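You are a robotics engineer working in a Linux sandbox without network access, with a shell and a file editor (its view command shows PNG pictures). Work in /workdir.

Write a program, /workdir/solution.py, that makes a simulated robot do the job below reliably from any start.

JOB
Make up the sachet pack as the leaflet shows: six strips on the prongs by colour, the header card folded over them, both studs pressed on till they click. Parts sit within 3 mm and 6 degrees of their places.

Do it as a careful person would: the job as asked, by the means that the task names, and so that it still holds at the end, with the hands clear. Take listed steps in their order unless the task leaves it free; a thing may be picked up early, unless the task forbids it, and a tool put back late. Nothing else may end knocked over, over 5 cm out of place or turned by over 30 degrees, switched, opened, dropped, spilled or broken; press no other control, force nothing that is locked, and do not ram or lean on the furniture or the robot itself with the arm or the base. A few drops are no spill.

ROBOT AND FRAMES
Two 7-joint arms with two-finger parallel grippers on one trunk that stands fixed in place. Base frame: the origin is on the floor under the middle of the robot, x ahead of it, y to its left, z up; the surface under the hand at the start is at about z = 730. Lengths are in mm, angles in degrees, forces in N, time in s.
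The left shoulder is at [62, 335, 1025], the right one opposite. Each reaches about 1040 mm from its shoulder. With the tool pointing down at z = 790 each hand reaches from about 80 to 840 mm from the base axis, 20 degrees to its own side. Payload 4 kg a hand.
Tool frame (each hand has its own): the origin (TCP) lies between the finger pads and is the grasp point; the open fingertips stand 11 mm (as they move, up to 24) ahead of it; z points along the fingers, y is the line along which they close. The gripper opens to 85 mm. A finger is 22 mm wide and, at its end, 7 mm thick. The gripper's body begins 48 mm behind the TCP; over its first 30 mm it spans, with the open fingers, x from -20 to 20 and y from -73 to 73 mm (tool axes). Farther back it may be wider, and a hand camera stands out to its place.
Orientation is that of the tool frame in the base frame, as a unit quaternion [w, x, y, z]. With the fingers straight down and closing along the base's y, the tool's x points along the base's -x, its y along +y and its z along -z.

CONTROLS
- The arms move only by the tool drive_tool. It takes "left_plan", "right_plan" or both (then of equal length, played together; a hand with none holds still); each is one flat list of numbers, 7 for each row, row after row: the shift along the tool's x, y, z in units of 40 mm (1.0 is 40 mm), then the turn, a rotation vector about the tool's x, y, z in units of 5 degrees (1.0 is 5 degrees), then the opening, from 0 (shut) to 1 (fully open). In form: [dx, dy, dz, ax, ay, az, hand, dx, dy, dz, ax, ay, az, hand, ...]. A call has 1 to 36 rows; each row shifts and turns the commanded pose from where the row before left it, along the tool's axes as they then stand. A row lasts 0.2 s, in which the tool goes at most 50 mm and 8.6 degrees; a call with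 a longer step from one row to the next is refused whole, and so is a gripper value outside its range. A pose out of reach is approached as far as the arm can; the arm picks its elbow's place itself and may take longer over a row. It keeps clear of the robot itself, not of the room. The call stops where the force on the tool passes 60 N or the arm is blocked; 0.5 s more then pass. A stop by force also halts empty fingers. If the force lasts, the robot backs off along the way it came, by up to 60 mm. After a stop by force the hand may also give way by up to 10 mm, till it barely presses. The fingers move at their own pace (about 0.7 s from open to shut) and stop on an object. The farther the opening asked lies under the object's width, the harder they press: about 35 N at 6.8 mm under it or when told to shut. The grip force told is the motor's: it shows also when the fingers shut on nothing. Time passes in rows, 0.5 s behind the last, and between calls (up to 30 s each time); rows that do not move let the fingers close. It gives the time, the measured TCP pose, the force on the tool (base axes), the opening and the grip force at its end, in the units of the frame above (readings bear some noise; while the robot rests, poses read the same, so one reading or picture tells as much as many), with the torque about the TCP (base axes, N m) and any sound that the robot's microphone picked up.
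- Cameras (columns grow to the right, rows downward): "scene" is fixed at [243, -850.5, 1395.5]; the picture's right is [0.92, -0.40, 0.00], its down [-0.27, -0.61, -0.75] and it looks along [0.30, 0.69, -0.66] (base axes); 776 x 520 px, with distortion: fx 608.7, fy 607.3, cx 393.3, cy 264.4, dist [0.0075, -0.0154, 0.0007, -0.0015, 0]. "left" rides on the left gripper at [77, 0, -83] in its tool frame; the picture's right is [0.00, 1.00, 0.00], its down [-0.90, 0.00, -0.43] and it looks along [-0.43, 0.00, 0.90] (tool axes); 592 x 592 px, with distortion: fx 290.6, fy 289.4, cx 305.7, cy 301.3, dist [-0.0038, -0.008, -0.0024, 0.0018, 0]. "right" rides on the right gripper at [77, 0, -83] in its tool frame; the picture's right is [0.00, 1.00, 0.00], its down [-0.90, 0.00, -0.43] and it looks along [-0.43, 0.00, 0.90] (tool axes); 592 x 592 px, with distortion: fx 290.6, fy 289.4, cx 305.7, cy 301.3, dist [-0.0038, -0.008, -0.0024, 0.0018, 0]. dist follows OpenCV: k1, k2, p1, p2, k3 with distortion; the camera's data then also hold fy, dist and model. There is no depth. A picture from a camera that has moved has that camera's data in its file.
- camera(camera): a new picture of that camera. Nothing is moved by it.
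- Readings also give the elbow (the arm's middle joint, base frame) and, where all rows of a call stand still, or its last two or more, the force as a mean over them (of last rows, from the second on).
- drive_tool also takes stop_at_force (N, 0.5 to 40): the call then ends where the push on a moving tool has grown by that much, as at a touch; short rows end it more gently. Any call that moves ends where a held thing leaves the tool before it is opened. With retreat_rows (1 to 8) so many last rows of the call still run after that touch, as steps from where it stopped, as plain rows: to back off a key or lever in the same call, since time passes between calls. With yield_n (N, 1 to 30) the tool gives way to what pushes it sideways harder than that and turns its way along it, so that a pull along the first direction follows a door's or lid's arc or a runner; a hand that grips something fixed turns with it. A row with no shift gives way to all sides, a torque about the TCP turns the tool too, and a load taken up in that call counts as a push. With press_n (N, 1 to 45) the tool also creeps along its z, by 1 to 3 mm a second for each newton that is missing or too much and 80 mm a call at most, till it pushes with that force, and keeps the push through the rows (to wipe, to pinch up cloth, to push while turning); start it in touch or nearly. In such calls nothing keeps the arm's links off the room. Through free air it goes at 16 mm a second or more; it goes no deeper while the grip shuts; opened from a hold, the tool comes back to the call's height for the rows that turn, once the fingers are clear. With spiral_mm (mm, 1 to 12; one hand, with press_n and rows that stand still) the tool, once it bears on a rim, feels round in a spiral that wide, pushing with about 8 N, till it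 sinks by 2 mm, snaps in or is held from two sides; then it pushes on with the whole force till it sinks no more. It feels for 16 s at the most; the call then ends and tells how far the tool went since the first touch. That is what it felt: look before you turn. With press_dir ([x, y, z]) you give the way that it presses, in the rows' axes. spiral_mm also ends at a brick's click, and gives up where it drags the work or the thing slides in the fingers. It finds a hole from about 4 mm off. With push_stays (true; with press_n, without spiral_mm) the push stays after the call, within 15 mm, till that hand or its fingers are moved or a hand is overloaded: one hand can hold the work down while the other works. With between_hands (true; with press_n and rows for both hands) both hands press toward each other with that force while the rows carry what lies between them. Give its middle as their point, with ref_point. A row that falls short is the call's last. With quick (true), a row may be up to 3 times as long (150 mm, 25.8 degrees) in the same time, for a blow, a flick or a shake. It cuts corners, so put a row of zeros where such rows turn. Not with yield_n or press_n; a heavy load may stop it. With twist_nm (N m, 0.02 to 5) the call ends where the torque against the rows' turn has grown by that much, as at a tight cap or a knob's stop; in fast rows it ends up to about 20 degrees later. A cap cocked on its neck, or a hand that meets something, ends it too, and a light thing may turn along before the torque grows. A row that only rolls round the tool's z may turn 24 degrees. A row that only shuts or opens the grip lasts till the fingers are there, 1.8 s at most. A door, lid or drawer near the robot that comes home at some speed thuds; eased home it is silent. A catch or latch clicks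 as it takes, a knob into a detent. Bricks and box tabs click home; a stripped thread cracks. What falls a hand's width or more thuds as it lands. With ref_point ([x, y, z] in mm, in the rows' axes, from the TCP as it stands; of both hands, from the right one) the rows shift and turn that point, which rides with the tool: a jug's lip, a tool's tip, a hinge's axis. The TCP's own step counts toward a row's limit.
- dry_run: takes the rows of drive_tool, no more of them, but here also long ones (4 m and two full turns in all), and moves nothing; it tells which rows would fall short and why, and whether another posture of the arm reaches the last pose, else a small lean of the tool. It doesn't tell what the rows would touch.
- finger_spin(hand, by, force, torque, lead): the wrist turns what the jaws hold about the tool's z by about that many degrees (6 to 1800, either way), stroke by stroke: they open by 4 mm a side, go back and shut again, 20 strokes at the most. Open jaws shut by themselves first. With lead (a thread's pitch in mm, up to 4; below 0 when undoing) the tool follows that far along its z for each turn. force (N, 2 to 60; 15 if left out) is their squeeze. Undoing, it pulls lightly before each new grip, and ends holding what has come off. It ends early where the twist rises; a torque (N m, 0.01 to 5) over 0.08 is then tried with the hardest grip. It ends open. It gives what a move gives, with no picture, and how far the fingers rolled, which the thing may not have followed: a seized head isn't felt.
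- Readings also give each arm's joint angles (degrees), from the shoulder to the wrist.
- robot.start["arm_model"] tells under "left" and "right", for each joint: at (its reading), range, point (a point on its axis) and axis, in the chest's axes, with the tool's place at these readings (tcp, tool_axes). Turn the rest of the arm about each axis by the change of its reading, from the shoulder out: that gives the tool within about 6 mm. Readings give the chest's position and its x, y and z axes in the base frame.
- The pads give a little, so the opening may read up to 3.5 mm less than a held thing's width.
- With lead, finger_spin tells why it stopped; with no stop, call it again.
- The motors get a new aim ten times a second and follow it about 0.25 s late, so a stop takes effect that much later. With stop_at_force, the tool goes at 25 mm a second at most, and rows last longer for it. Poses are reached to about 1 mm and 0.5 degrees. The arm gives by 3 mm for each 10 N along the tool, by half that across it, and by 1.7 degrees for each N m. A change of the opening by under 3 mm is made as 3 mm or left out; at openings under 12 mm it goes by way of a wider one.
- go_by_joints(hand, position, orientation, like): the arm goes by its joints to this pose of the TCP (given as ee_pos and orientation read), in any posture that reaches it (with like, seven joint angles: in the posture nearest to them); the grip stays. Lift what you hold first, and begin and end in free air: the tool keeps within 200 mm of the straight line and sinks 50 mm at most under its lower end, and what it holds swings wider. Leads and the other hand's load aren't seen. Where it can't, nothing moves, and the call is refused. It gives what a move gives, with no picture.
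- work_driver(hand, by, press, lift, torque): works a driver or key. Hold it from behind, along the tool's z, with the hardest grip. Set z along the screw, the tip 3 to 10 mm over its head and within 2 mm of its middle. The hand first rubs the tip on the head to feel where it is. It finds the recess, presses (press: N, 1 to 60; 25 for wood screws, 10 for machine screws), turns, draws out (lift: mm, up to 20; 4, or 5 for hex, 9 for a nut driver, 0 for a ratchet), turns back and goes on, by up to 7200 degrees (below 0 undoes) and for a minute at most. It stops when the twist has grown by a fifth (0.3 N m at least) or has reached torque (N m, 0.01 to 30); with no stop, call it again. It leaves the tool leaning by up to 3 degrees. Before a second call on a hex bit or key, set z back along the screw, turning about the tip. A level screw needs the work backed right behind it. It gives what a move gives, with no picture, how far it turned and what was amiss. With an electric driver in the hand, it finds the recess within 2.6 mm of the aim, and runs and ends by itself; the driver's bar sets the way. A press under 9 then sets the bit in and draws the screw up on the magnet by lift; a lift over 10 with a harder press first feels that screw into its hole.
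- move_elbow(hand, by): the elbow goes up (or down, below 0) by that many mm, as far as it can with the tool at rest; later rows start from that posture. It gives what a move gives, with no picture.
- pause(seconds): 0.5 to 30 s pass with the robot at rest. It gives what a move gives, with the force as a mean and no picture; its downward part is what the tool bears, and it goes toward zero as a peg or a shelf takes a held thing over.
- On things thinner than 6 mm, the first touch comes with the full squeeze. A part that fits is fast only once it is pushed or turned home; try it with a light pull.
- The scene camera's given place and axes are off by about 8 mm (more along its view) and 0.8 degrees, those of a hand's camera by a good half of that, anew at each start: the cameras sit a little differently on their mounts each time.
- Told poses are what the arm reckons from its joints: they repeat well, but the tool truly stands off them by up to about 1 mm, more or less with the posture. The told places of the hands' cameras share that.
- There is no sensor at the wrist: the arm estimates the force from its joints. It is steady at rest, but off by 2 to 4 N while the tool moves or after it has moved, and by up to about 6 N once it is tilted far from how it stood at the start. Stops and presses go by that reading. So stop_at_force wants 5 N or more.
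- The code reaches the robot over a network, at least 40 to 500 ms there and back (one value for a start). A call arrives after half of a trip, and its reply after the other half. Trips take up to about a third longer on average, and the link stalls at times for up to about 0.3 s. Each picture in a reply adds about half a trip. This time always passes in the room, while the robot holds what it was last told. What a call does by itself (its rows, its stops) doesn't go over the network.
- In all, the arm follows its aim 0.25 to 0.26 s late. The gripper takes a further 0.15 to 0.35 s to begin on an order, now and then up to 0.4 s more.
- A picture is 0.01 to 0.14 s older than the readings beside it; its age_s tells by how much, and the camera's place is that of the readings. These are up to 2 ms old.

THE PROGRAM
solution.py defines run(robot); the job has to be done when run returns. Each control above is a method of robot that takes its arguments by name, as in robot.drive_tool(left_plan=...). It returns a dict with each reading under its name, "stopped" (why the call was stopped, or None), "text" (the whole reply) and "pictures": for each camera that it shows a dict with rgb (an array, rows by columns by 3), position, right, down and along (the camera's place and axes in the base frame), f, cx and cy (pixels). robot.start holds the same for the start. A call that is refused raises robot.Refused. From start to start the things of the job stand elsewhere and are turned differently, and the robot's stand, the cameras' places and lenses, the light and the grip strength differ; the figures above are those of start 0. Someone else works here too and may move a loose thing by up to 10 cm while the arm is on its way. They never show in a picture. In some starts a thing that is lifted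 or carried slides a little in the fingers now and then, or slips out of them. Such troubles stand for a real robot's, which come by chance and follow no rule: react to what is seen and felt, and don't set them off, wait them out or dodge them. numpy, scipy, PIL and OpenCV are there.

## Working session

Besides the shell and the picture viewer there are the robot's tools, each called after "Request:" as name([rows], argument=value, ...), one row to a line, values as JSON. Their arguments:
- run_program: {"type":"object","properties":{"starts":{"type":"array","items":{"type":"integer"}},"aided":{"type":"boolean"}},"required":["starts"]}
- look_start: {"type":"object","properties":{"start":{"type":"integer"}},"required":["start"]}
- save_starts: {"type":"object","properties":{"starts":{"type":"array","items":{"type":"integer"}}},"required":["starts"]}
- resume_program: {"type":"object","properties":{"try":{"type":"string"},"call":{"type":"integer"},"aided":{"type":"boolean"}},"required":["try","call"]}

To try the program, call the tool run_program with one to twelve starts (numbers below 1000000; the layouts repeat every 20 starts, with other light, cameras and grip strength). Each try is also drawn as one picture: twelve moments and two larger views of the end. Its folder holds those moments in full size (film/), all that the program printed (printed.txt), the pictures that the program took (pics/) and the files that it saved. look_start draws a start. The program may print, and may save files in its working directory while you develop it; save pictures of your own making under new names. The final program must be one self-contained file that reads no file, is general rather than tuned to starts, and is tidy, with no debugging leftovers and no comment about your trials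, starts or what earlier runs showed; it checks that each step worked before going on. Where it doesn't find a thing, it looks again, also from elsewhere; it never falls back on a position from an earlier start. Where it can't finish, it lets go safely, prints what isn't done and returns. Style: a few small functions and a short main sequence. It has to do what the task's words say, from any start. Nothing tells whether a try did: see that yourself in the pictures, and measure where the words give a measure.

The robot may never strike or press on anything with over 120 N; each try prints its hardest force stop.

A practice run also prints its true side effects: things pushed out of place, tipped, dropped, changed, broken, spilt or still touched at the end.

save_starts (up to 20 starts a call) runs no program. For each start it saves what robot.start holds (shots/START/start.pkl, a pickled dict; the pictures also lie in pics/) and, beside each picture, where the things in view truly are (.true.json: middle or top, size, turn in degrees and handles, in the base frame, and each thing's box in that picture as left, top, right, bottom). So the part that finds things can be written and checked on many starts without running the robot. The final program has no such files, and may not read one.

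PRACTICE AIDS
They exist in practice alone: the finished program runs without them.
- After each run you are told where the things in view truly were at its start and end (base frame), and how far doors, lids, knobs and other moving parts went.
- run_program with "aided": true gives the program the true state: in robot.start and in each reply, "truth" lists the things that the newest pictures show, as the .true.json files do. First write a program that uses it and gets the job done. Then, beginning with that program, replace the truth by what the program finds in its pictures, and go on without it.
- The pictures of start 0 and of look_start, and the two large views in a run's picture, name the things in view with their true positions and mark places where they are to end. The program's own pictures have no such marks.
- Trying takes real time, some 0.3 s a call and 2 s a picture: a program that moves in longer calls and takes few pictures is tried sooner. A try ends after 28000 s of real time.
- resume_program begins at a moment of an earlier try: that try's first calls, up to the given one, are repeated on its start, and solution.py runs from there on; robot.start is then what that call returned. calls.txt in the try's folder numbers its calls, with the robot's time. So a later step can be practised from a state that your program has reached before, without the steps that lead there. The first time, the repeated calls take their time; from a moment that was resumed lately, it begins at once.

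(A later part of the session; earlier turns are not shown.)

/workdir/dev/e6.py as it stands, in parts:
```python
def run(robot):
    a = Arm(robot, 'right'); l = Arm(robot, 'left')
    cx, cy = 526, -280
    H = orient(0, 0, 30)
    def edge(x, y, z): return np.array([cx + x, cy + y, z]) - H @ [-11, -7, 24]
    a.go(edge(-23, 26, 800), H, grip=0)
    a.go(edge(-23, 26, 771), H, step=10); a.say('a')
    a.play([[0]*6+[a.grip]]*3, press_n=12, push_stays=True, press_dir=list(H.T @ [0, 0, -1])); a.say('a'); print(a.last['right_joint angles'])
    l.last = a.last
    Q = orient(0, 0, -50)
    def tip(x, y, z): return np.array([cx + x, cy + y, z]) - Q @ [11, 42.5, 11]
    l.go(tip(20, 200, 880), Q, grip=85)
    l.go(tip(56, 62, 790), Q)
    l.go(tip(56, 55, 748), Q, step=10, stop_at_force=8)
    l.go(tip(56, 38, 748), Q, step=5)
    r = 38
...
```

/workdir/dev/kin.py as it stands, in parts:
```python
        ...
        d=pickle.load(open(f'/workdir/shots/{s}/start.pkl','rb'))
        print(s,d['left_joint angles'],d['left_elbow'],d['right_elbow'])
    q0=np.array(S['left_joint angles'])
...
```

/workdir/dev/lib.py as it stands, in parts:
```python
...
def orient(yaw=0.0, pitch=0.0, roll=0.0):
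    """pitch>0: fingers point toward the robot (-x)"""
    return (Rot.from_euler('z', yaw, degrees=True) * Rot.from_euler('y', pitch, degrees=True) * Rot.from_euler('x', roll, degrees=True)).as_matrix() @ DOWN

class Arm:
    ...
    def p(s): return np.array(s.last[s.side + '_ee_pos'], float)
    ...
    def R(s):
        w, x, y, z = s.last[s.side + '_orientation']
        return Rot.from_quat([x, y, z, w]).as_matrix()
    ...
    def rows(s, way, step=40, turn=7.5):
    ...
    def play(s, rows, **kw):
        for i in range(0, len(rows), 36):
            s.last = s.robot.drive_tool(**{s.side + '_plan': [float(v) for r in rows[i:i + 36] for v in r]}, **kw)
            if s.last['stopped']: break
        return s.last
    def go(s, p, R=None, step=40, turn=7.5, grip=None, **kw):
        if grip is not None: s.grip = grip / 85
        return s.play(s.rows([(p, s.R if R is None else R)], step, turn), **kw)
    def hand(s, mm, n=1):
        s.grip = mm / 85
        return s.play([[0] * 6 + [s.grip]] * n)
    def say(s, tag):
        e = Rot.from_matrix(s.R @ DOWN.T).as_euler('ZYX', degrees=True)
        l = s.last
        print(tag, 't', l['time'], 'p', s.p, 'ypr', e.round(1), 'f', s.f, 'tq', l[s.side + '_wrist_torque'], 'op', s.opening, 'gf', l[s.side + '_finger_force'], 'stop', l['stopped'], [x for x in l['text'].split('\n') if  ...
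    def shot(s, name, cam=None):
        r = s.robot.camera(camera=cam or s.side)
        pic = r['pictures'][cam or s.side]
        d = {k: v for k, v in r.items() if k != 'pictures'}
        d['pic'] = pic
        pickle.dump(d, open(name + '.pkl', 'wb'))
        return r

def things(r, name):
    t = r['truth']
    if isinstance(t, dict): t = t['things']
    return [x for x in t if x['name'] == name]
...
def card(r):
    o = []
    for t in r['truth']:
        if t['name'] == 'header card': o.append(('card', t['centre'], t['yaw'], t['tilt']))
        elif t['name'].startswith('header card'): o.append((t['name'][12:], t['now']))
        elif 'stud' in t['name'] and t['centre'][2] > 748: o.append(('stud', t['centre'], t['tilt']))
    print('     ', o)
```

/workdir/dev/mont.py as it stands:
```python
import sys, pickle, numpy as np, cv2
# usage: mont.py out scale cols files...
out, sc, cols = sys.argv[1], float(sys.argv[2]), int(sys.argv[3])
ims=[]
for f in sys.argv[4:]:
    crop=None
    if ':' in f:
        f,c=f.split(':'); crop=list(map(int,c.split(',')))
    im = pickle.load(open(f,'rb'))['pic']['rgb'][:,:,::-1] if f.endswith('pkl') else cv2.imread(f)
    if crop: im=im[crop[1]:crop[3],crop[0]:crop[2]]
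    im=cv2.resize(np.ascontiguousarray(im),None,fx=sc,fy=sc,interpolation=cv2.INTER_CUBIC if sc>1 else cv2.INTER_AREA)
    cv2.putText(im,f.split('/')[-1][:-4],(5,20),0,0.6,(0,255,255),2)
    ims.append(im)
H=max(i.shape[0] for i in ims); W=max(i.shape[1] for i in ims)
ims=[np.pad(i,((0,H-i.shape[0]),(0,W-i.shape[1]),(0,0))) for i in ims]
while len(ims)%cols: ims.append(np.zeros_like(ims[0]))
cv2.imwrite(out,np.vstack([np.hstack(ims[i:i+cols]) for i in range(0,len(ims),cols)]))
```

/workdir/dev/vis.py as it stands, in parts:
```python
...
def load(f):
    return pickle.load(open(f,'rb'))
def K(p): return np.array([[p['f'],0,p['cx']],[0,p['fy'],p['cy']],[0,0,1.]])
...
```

Request:
resume_program(try="010_start0", call=157, aided=true)

```text
start 0: the program ran to its end; ended at 294 s after 54 calls; force stops 0; side effects: none; picture: runs/011_start0/film.png
truly, at the start (base frame, mm): pepper strip middle [500.0, -155.0, 754.0], turned -90.0 degrees; pepper strip middle [500.0, -473.0, 754.0], turned -90.0 degrees; turmeric strip middle [500.0, -87.0, 754.0], turned -90.0 degrees; turmeric strip middle [500.0, -541.0, 754.0], turned -90.0 degrees; chilli strip middle [500.0, -19.0, 754.0], turned -90.0 degrees; chilli strip middle [500.0, -405.0, 754.0], turned -90.0 degrees; fastener stud middle [554.0, -124.0, 746.0], turned 31.0 degrees; fastener stud middle [552.0, -434.0, 746.0], turned -39.0 degrees; header card middle [526.0, -280.0, 764.0], turned -90.0 degrees; header card spine middle [551.0, -280.0, 755.0], turned to -0.0 degrees (shut 90.0, open 0.0); sachet pack work board middle [455.0, -280.0, 744.0], turned -90.0 degrees; header card front middle [576.0, -280.0, 755.0], turned to -0.0 degrees (shut 90.0, open 0.0); second sachet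 of the other chilli strip middle [452.0, -405.0, 754.0], turned to 0.0 degrees (shut -60.0, open 60.0); third sachet of the other chilli strip middle [412.0, -405.0, 754.0], turned to -0.0 degrees (shut -60.0, open 60.0); second sachet of the first pepper strip middle [452.0, -155.0, 754.0], turned to 0.0 degrees (shut -60.0, open 60.0); third sachet of the first pepper strip middle [412.0, -155.0, 754.0], turned to -0.0 degrees (shut -60.0, open 60.0)
truly, at the end (base frame, mm): pepper strip middle [511.0, -253.0, 757.0], turned -90.0 degrees; pepper strip middle [510.0, -306.0, 757.0], turned -90.0 degrees; turmeric strip middle [511.0, -253.0, 761.0], turned -90.0 degrees; turmeric strip middle [510.0, -306.0, 761.0], turned -90.0 degrees; chilli strip middle [511.0, -254.0, 765.0], turned -90.0 degrees; chilli strip middle [510.0, -306.0, 765.0], turned -90.0 degrees; fastener stud middle [530.0, -254.0, 776.0], turned 31.0 degrees; fastener stud middle [530.0, -306.0, 776.0], turned -39.0 degrees; header card front middle [526.0, -280.0, 769.0], turned to 88.1 degrees (shut 90.0, open 0.0); header card spine middle [544.0, -280.0, 762.0], turned to 91.0 degrees (shut 90.0, open 0.0); header card middle [526.0, -280.0, 764.0], turned -91.0 degrees; second sachet of the first chilli strip middle [463.0, -254.0, 765.0], turned to 0.0 degrees (shut -60.0, open 60.0); second sachet of the other chilli strip middle [462.0, -306.0, 765.0], turned to 0.0 degrees (shut -60.0, open 60.0); second sachet of the first turmeric strip middle [463.0, -254.0, 761.0], turned to 0.0 degrees (shut -60.0, open 60.0); second sachet of the other turmeric strip middle [462.0, -306.0, 761.0], turned to 0.0 degrees (shut -60.0, open 60.0); second sachet of the first pepper strip middle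 [463.0, -254.0, 757.0], turned to 0.0 degrees (shut -60.0, open 60.0)
truly, parts that move: header card spine turns from 90 (shut) to 0 (open) degrees: -0 at the start, -0 to 111.7 on the way, 91 at the end; header card front turns from 90 (shut) to 0 (open) degrees: -0 at the start, -0 to 94.8 on the way, 88.1 at the end; second sachet of the other chilli strip turns from -60 (shut) to 60 (open) degrees: 0 at the start, -0.4 to 1.7 on the way, 0 at the end; third sachet of the other chilli strip turns from -60 (shut) to 60 (open) degrees: -0 at the start, -0 to -0 on the way, -0 at the end; second sachet of the first pepper strip turns from -60 (shut) to 60 (open) degrees: 0 at the start, -2.2 to 0.6 on the way, 0 at the end; third sachet of the first pepper strip turns from -60 (shut) to 60 (open) degrees: -0 at the start, -0 to -0 on the way, -0 at the end; second sachet of the first chilli strip turns from -60 (shut) to 60 (open) degrees: 0 at the start, -6.3 to 0.9 on the way, 0 at the end; second sachet of the first turmeric strip turns from -60 (shut) to 60 (open) degrees: 0 at the start, -6 to 0.9 on the way, 0 at the end
9 p [ 530.4 -254.   807.8] ypr [ 0.2 -0.2 -0. ] f [ 0.7 -1.1  0.5] tq [0.29, 0.18, 0.06] op 14.7 gf 34.8 stop None []
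      [('stud', [530.0, -254.0, 786.0], 0), ('stud', [530.0, -306.0, 776.0], 0), ('front', 88.3), ('card', [526.0, -280.0, 764.0], -91.0, 0), ('spine', 90.7)]
down t 279.9 p [ 529.7 -254.1  805.1] ypr [-0.5  0.5 -0.3] f [ 0.9 -0.8  2. ] tq [0.22, 0.24, -0.03] op 14.7 gf 35.1 stop None []
      [('stud', [529.0, -254.0, 784.0], 1), ('stud', [530.0, -306.0, 776.0], 0), ('front', 88.3), ('card', [526.0, -280.0, 764.0], -91.0, 0), ('spine', 90.7)]
down t 281.4 p [ 530.3 -254.1  801.3] ypr [ 0.1 -0.2 -0.1] f [-0.1 -0.2  1.4] tq [0.04, 0.14, -0.02] op 14.7 gf 35.0 stop None []
      [('stud', [530.0, -254.0, 780.0], 0), ('stud', [530.0, -306.0, 776.0], 0), ('front', 88.3), ('card', [526.0, -280.0, 764.0], -91.0, 0), ('spine', 90.7)]
down t 282.8 p [ 530.5 -254.1  798.7] ypr [ 0.1 -0.3 -0.1] f [0.1 0.4 2.2] tq [0.03, 0.08, -0.03] op 14.7 gf 34.4 stop None []
      [('stud', [531.0, -254.0, 777.0], 0), ('stud', [530.0, -306.0, 776.0], 0), ('front', 88.3), ('card', [526.0, -280.0, 764.0], -91.0, 0), ('spine', 90.7)]
down t 284.3 p [ 530.7 -253.9  798.5] ypr [ 0.1 -0.   0.1] f [ 0.1 -0.7  7.3] tq [0.05, 0.12, -0.04] op 14.7 gf 34.4 stop None []
      [('stud', [531.0, -254.0, 777.0], 0), ('stud', [530.0, -306.0, 776.0], 0), ('front', 88.3), ('card', [526.0, -280.0, 764.0], -91.0, 0), ('spine', 90.7)]
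down t 285.7 p [ 530.3 -253.8  797.4] ypr [ 0.1 -0.2  0.1] f [ 0.8  0.  10.8] tq [-0.01, 0.11, -0.02] op 14.7 gf 34.8 stop None ['heard: snap']
      [('stud', [530.0, -254.0, 776.0], 0), ('stud', [530.0, -306.0, 776.0], 0), ('front', 88.5), ('card', [526.0, -280.0, 764.0], -91.0, 0), ('spine', 90.8)]
down t 287.2 p [ 530.6 -253.8  797.3] ypr [-0.3  0.1  0.2] f [-2.  -0.1 16.7] tq [-0.06, 0.15, -0.01] op 14.7 gf 35.3 stop None []
      [('stud', [530.0, -254.0, 776.0], 0), ('stud', [530.0, -306.0, 776.0], 0), ('front', 88.4), ('card', [526.0, -280.0, 764.0], -91.0, 0), ('spine', 90.9)]
      [('stud', [531.0, -254.0, 776.0], 0), ('stud', [530.0, -306.0, 776.0], 0), ('front', 88.4), ('card', [526.0, -280.0, 764.0], -91.0, 0), ('spine', 90.9)]
      [('stud', [530.0, -254.0, 776.0], 0), ('stud', [530.0, -306.0, 776.0], 0), ('front', 88.1), ('card', [526.0, -280.0, 764.0], -91.0, 0), ('spine', 91.0)]
      [('stud', [530.0, -254.0, 776.0], 0), ('stud', [530.0, -306.0, 776.0], 0), ('front', 88.1), ('spine', 91.0), ('card', [526.0, -280.0, 764.0], -91.0, 0)]
```

```bash
cd /workdir; R=runs/011_start0; cut -c1-220 $R/printed.txt | sed 's/ypr \[[^]]*\]//; s/tq \[[^]]*\]//' | head -40; python3 dev/mont.py v/a.png 1.4 4 $R/{p0,q0,r0,s0,t0,u0,v0,w,s1,t1,u1,end}.pkl:150,230,460,540
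```

```text
drag t 226.4 p [ 529.  -227.1  787.5]  f [-0.3  1.2  8.2]  op 0.0 gf 25.0 stop None []
      [('front', 83.7), ('card', [527.0, -280.0, 764.0], -90.0, 0), ('spine', 97.5)]
drag t 228.4 p [ 530.8 -227.6  787.4]  f [0.1 1.1 7.9]  op 0.0 gf 25.0 stop None []
      [('front', 91.4), ('card', [527.0, -281.0, 764.0], -90.0, 1), ('spine', 89.9)]
grip t 236.7 p [ 552.  -433.7  768.8]  f [ 0.  -0.3  0.9]  op 14.7 gf 34.6 stop None []
      [('stud', [552.0, -434.0, 807.0], 0), ('front', 93.7), ('card', [527.0, -281.0, 764.0], -90.0, 1), ('spine', 87.6)]
over t 241.1 p [ 530.1 -306.4  820.1]  f [ 0.3  0.1 -0.1]  op 14.7 gf 35.0 stop None []
      [('stud', [530.0, -306.0, 797.0], 0), ('front', 93.8), ('card', [527.0, -281.0, 764.0], -90.0, 1), ('spine', 87.5)]
over t 243.2 p [ 530.1 -305.6  807.8]  f [-0.1 -2.2  1.1]  op 14.7 gf 34.9 stop None []
      [('stud', [530.0, -306.0, 785.0], 1), ('front', 93.9), ('card', [527.0, -281.0, 764.0], -90.0, 1), ('spine', 87.4)]
down t 245.1 p [ 531.1 -306.3  804.5]  f [-0.9 -0.4  1.3]  op 14.7 gf 35.0 stop None []
      [('stud', [531.0, -307.0, 782.0], 0), ('front', 93.9), ('card', [527.0, -281.0, 764.0], -90.0, 1), ('spine', 87.4)]
down t 246.6 p [ 530.  -306.4  801.7]  f [0.7 0.2 1.9]  op 14.7 gf 35.3 stop None []
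      [('stud', [530.0, -306.0, 779.0], 1), ('front', 94.1), ('card', [526.0, -281.0, 764.0], -90.0, 0), ('spine', 87.2)]
down t 248.0 p [ 529.8 -306.3  799.6]  f [ 1.3 -0.3  2.4]  op 14.7 gf 35.2 stop None []
      [('stud', [530.0, -306.0, 777.0], 0), ('front', 94.2), ('card', [526.0, -281.0, 764.0], -91.0, 0), ('spine', 87.1)]
down t 249.5 p [ 530.1 -306.1  799.2]  f [ 0.9 -3.4  9.3]  op 14.7 gf 34.9 stop None []
      [('stud', [530.0, -306.0, 777.0], 0), ('front', 94.1), ('card', [526.0, -281.0, 764.0], -91.0, 0), ('spine', 87.1)]
down t 250.9 p [ 529.8 -306.5  798.5]  f [-0.3 -2.6 12. ]  op 14.7 gf 34.6 stop None ['heard: snap']
      [('stud', [530.0, -307.0, 776.0], 1), ('front', 94.2), ('card', [526.0, -280.0, 764.0], -91.0, 0), ('spine', 86.9)]
down t 252.4 p [ 530.5 -306.3  798.5]  f [-2.7 -4.4 17.6]  op 14.7 gf 34.9 stop None []
      [('stud', [530.0, -306.0, 776.0], 0), ('front', 94.1), ('card', [526.0, -280.0, 764.0], -90.0, 0), ('spine', 87.0)]
      [('stud', [530.0, -306.0, 776.0], 0), ('front', 94.1), ('card', [526.0, -280.0, 764.0], -90.0, 0), ('spine', 87.0)]
      [('stud', [530.0, -307.0, 776.0], 1), ('front', 94.8), ('card', [526.0, -281.0, 764.0], -91.0, 1), ('spine', 86.5)]
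      [('stud', [530.0, -306.0, 776.0], 0), ('front', 88.3), ('card', [526.0, -280.0, 764.0], -91.0, 0), ('spine', 90.7)]
grip t 271.3 p [ 553.9 -123.8  767.6]  f [ 0.2 -1.2  2.7]  op 14.7 gf 35.3 stop None []
      [('stud', [554.0, -125.0, 808.0], 0), ('stud', [530.0, -306.0, 776.0], 0), ('front', 88.3), ('spine', 90.7), ('card', [526.0, -280.0, 764.0], -91.0, 0)]
over t 275.8 p [ 528.8 -254.   820.7]  f [-0.5  0.   0.3]  op 14.7 gf 34.7 stop None []
      [('stud', [529.0, -254.0, 799.0], 0), ('stud', [530.0, -306.0, 776.0], 0), ('front', 88.3), ('card', [526.0, -280.0, 764.0], -91.0, 0), ('spine', 90.7)]
over t 277.9 p [ 530.4 -254.   807.8]  f [ 0.7 -1.1  0.5]  op 14.7 gf 34.8 stop None []
      [('stud', [530.0, -254.0, 786.0], 0), ('stud', [530.0, -306.0, 776.0], 0), ('front', 88.3), ('card', [526.0, -280.0, 764.0], -91.0, 0), ('spine', 90.7)]
down t 279.9 p [ 529.7 -254.1  805.1]  f [ 0.9 -0.8  2. ]  op 14.7 gf 35.1 stop None []
      [('stud', [529.0, -254.0, 784.0], 1), ('stud', [530.0, -306.0, 776.0], 0), ('front', 88.3), ('card', [526.0, -280.0, 764.0], -91.0, 0), ('spine', 90.7)]
down t 281.4 p [ 530.3 -254.1  801.3]  f [-0.1 -0.2  1.4]  op 14.7 gf 35.0 stop None []
      [('stud', [530.0, -254.0, 780.0], 0), ('stud', [530.0, -306.0, 776.0], 0), ('front', 88.3), ('card', [526.0, -280.0, 764.0], -91.0, 0), ('spine', 90.7)]
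down t 282.8 p [ 530.5 -254.1  798.7]  f [0.1 0.4 2.2]  op 14.7 gf 34.4 stop None []
      [('stud', [531.0, -254.0, 777.0], 0), ('stud', [530.0, -306.0, 776.0], 0), ('front', 88.3), ('card', [526.0, -280.0, 764.0], -91.0, 0), ('spine', 90.7)]
down t 284.3 p [ 530.7 -253.9  798.5]  f [ 0.1 -0.7  7.3]  op 14.7 gf 34.4 stop None []
      [('stud', [531.0, -254.0, 777.0], 0), ('stud', [530.0, -306.0, 776.0], 0), ('front', 88.3), ('card', [526.0, -280.0, 764.0], -91.0, 0), ('spine', 90.7)]
down t 285.7 p [ 530.3 -253.8  797.4]  f [ 0.8  0.  10.8]  op 14.7 gf 34.8 stop None ['heard: snap']
```

View /workdir/v/a.png

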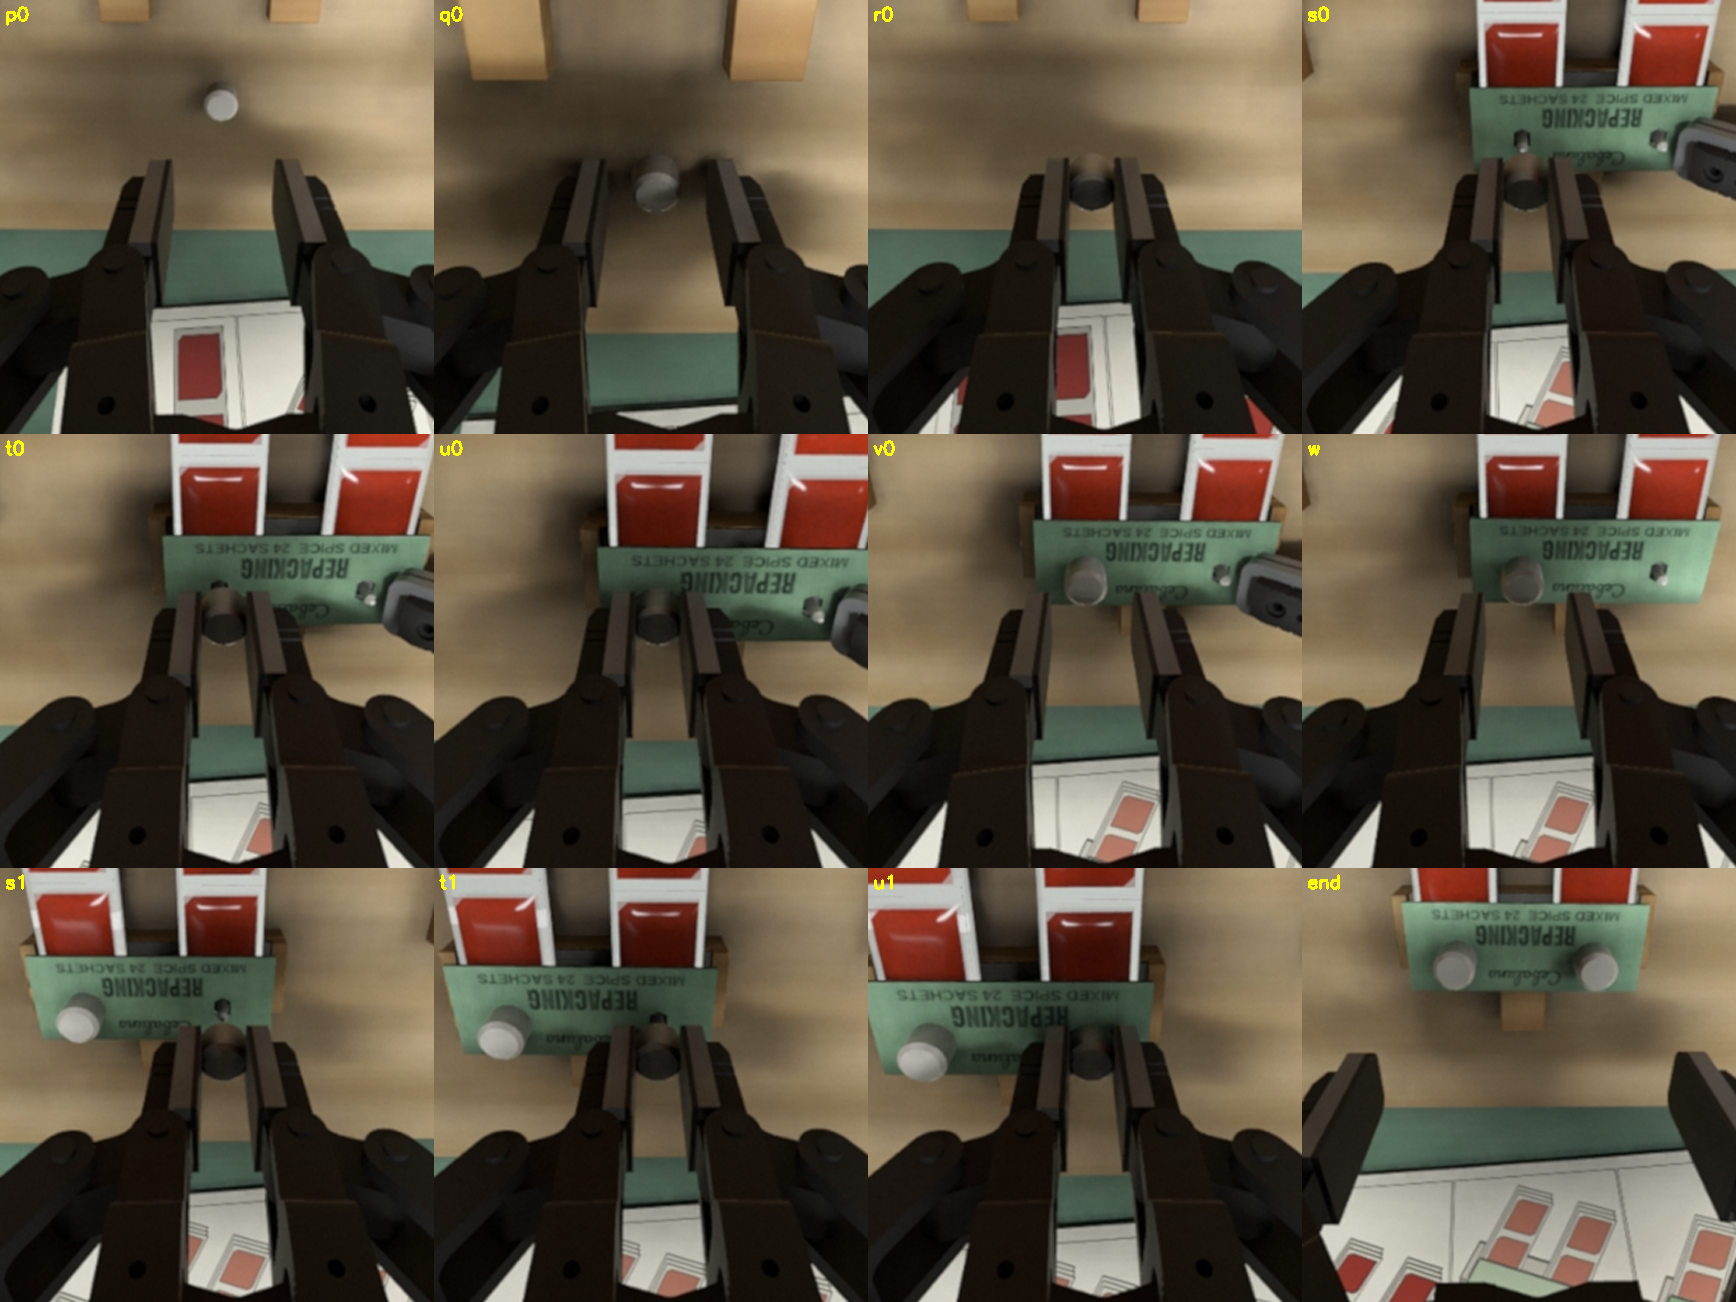

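```bash
cd /workdir; df -h . | tail -1
python3 - <<'EOF'
s=open('/workdir/dev/lib.py').read()
s=s.replace("d['pic'] = pic\n","d['pic'] = dict(pic, rgb=cv2.imencode('.png', pic['rgb'])[1])\n")
open('/workdir/dev/lib.py','w').write(s)
s=open('/workdir/dev/vis.py').read()
s=s.replace("    return pickle.load(open(f,'rb'))","    d=pickle.load(open(f,'rb'))\n    if 'pic' in d and d['pic']['rgb'].ndim<3: d['pic']['rgb']=cv2.imdecode(d['pic']['rgb'],1)\n    return d")
open('/workdir/dev/vis.py','w').write(s)
s=open('/workdir/dev/mont.py').read()
s=s.replace("import sys,","from vis import load\nimport sys,").replace("pickle.load(open(f,'rb'))","load(f)")
open('/workdir/dev/mont.py','w').write(s)
EOF
cat > dev/e8.py <<'EOF'
def near(r, name, p):
    T = things(r, name)
    if not T: return None
    return min(T, key=lambda t: np.hypot(t['centre'][0] - p[0], t['centre'][1] - p[1]))
def brief(tag, a, t):
    if t is None: print(tag, 'NONE'); return
    print(tag, 'rel', (a.R.T @ (np.array(t['centre']) - a.p)).round(1), 'at', t['centre'], t['yaw'], t['tilt'], 'op', a.opening, a.last['right_finger_force'], [x for x in a.last['text'].split('\n') if not x.startswith(('left_', 'right_', 'time', 'chest', 'left joints', 'right joints'))], a.last['stopped'])
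def run(robot):
    a = Arm(robot, 'right'); l = Arm(robot, 'left')
    D = orient()
    l.go([400, 330, 1050], D); a.last = l.last
    a.go([430, -250, 1050], D)
    print(a.last['right_joint angles'])
    a.last = robot.go_by_joints(hand='right', position=[430, -250, 1050], orientation=[0, 0, 1, 0], like=[-30, 25, -65, 90, 22, 82, 143])
    print(a.last['right_joint angles'], a.last['time'])
    r = a.shot('survey')
    cx, cy, _ = things(r, 'header card')[0]['centre']
    for i, (dx, dy, z, yaw) in enumerate([(20, 0, 920, 0), (20, 0, 830, 40), (20, 0, 830, -40), (20, 0, 830, -110), (20, 0, 830, 0), (70, 50, 830, 0), (70, -50, 830, 0)]):
        a.go([cx + dx, cy + dy, z], orient(yaw)); a.say('cal'); a.shot('cal%d' % i)
    jobs = [('pepper', 125, 26), ('pepper', -193, -26), ('turmeric', 193, 26), ('turmeric', -261, -26), ('chilli', 261, 26), ('chilli', -125, -26)]
    for k, (name, sy, py) in enumerate(jobs):
        layer = k // 2; name += ' strip'
        s0 = sx, sy = cx - 26, cy + sy
        a.grip = 42 / 85
        a.play(a.rows([([a.p[0], a.p[1], 840], D), ([sx + 10, sy, 840], D)]))
        t = near(a.shot('over%d' % k), name, s0); brief('over%d' % k, a, t)
        sx, sy, sz = t['centre']; sx -= 14
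        a.go([sx, sy, sz + 36], D, step=15)
        t = near(a.shot('near%d' % k), name, s0); brief('near', a, t)
        sx, sy, sz = t['centre']; sx -= 14
        a.go([sx, sy, sz + 20], D, step=8)
        a.hand(32); a.hand(27)
        brief('grip', a, near(a.shot('grip%d' % k), name, a.p))
        px, py = cx + 4 - 34, cy + py
        z0 = 757 + 4 * layer + 20
        a.play(a.rows([([sx, sy, 820], D), ([sx, sy, 915], D), ([px - 72, py, 915], D)], step=25))
        brief('high', a, near(a.shot('high%d' % k), name, a.p))
        a.play(a.rows([([px - 72, py, z0 + 113], D), ([px - 33, py, z0 + 82], D), ([px - 12, py, z0 + 50], D), ([px, py, 805], D)], step=15))
        t = near(a.shot('above%d' % k), name, a.p); brief('above', a, t)
        off = np.array(t['centre']) - a.p
        if np.linalg.norm(off - [14, 0, -20]) > 2.5:
            print('SLID'); a.shot('scene%d' % k, 'scene')
            if np.linalg.norm(off - [14, 0, -20]) > 15: return
            px -= off[0] - 14; z0 -= off[2] + 20
            a.go([px, py, a.p[2]], D)
        a.go([px, py, z0 + 1.5], D, step=4, stop_at_force=6)
        a.shot('down%d' % k)
        a.hand(38)
        a.go([px, py, 800], D, step=15); a.go([cx + 20, cy, 840], D, grip=85)
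        r = a.shot('done%d' % k); brief('done', a, near(r, name, (px, py))); print(a.last['right_joint angles'])
    # fold
    H = orient(0, 0, 30)
    def edge(x, y, z): return np.array([cx + x, cy + y, z]) - H @ [-11, -7, 24]
    a.go(edge(-23, 26, 800), H, grip=0)
    a.go(edge(-23, 26, 771), H, step=10)
    a.play([[0]*6+[a.grip]]*3, press_n=12, push_stays=True, press_dir=list(H.T @ [0, 0, -1])); a.say('hold'); print(a.last['right_joint angles'])
    l.last = a.last
    Q = orient(0, 0, -50)
    def tip(x, y, z): return np.array([cx + x, cy + y, z]) - Q @ [11, 42.5, 11]
    l.go(tip(20, 250, 950), Q, grip=85); l.say('l')
    l.go(tip(52, 90, 800), Q); l.say('l'); l.shot('L0')
    l.go(tip(52, 60, 767), Q, step=15); l.shot('L1')
    l.go(tip(52, 38, 748), Q, step=6, stop_at_force=8); l.say('under'); print(l.last['left_joint angles']); card(l.shot('L2'))
    r = 34
    l.play(l.rows([(tip(18 + r * np.cos(ph), 38, 755 + r * np.sin(ph) - 6.5), Q) for ph in np.radians(np.arange(10, 101, 10))], step=7)); l.say('100')
    l.play(l.rows([(tip(60, 38, 784), Q), (tip(70, 60, 790), Q)], step=7)); l.say('back'); card(l.shot('L3'))
    l.go(tip(70, 80, 830), Q, grip=0)
    def tip(x, y, z): return np.array([cx + x, cy + y, z]) - Q @ [11, 7, 24]
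    l.go(tip(58, 50, 786), Q)
    l.go(tip(56, 39, 784), Q, step=10); l.say('in'); card(l.shot('L4'))
    way = [(tip(18 + 50 * np.cos(ph), 39, 745 + 50 * np.sin(ph)), Q) for ph in np.radians(np.arange(50, 91, 10))]
    way += [(tip(18 + 26 * np.cos(ph), 39, 769.5 + 26 * np.sin(ph)), Q) for ph in np.radians(np.arange(100, 181, 10))]
    l.play(l.rows(way, step=4)); l.say('folded'); card(l.shot('L5'))
    l.play([[0]*6+[l.grip]]*3, press_n=7, push_stays=True, press_dir=list(Q.T @ [0, 0, -1])); l.say('press'); card(l.shot('L6'))
    a.last = l.last
    a.go(a.p + [-5, -5, 25], step=8); a.go([cx, cy - 26, 830], D, grip=85 * 0 + 32); a.say('a'); r = a.shot('folded'); card(r)
    a.go([cx, cy - 100, 900], D); r = a.shot('studs')
    S = sorted([t['centre'] for t in things(r, 'fastener stud')], key=lambda c: c[1])
    for k, py in enumerate((-26, 26)):
        if k == 1:
            a.go([cx + 40, cy + 60, 950], D); r = a.shot('studs1'); S = [0, [t['centre'] for t in things(r, 'fastener stud') if t['centre'][2] < 760][0]]
        s = S[k][:2]
        a.go([*s, 830], D, grip=28); t = near(a.shot('sover%d' % k), 'fastener stud', s); brief('sover', a, t); s = t['centre'][:2]
        a.go([*s, 785], D, step=15); t = near(a.shot('snear%d' % k), 'fastener stud', s); brief('snear', a, t); s = t['centre'][:2]
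        a.go([*s, 767.5], D, step=5, stop_at_force=8); a.shot('sat%d' % k)
        a.hand(0); brief('sgrip', a, near(a.shot('sgrip%d' % k), 'fastener stud', a.p))
        a.go([*s, 830], D, step=20); a.shot('sup%d' % k)
        a.go([cx + 4, cy + py, 822], D, step=25); t = near(a.shot('sabove%d' % k), 'fastener stud', a.p); brief('sabove', a, t)
        a.go([cx + 4, cy + py, 808], D, step=5)
        a.go([cx + 4, cy + py, 800], D, step=2, stop_at_force=8); a.say('on')
        a.play([[0]*6+[a.grip]]*3, press_n=20); a.say('pressed'); card(a.shot('sdown%d' % k))
        a.hand(26); a.go(a.p + [0, 0, 30], D, step=10); card(a.shot('sdone%d' % k))
        if k == 0:
            l.last = a.last
            l.go(l.p + [0, 5, 10], Q, step=4); l.go(l.p + [-20, 80, 80], Q); l.go([400, 330, 1050], D)
            a.last = l.last; card(a.shot('released'))
    a.go([cx + 20, cy, 840], D, grip=85); card(a.shot('end'))
EOF
cat dev/lib.py dev/e8.py > solution.py
```

```text
/dev/vda        252G  1.7G   80G   3% /
```

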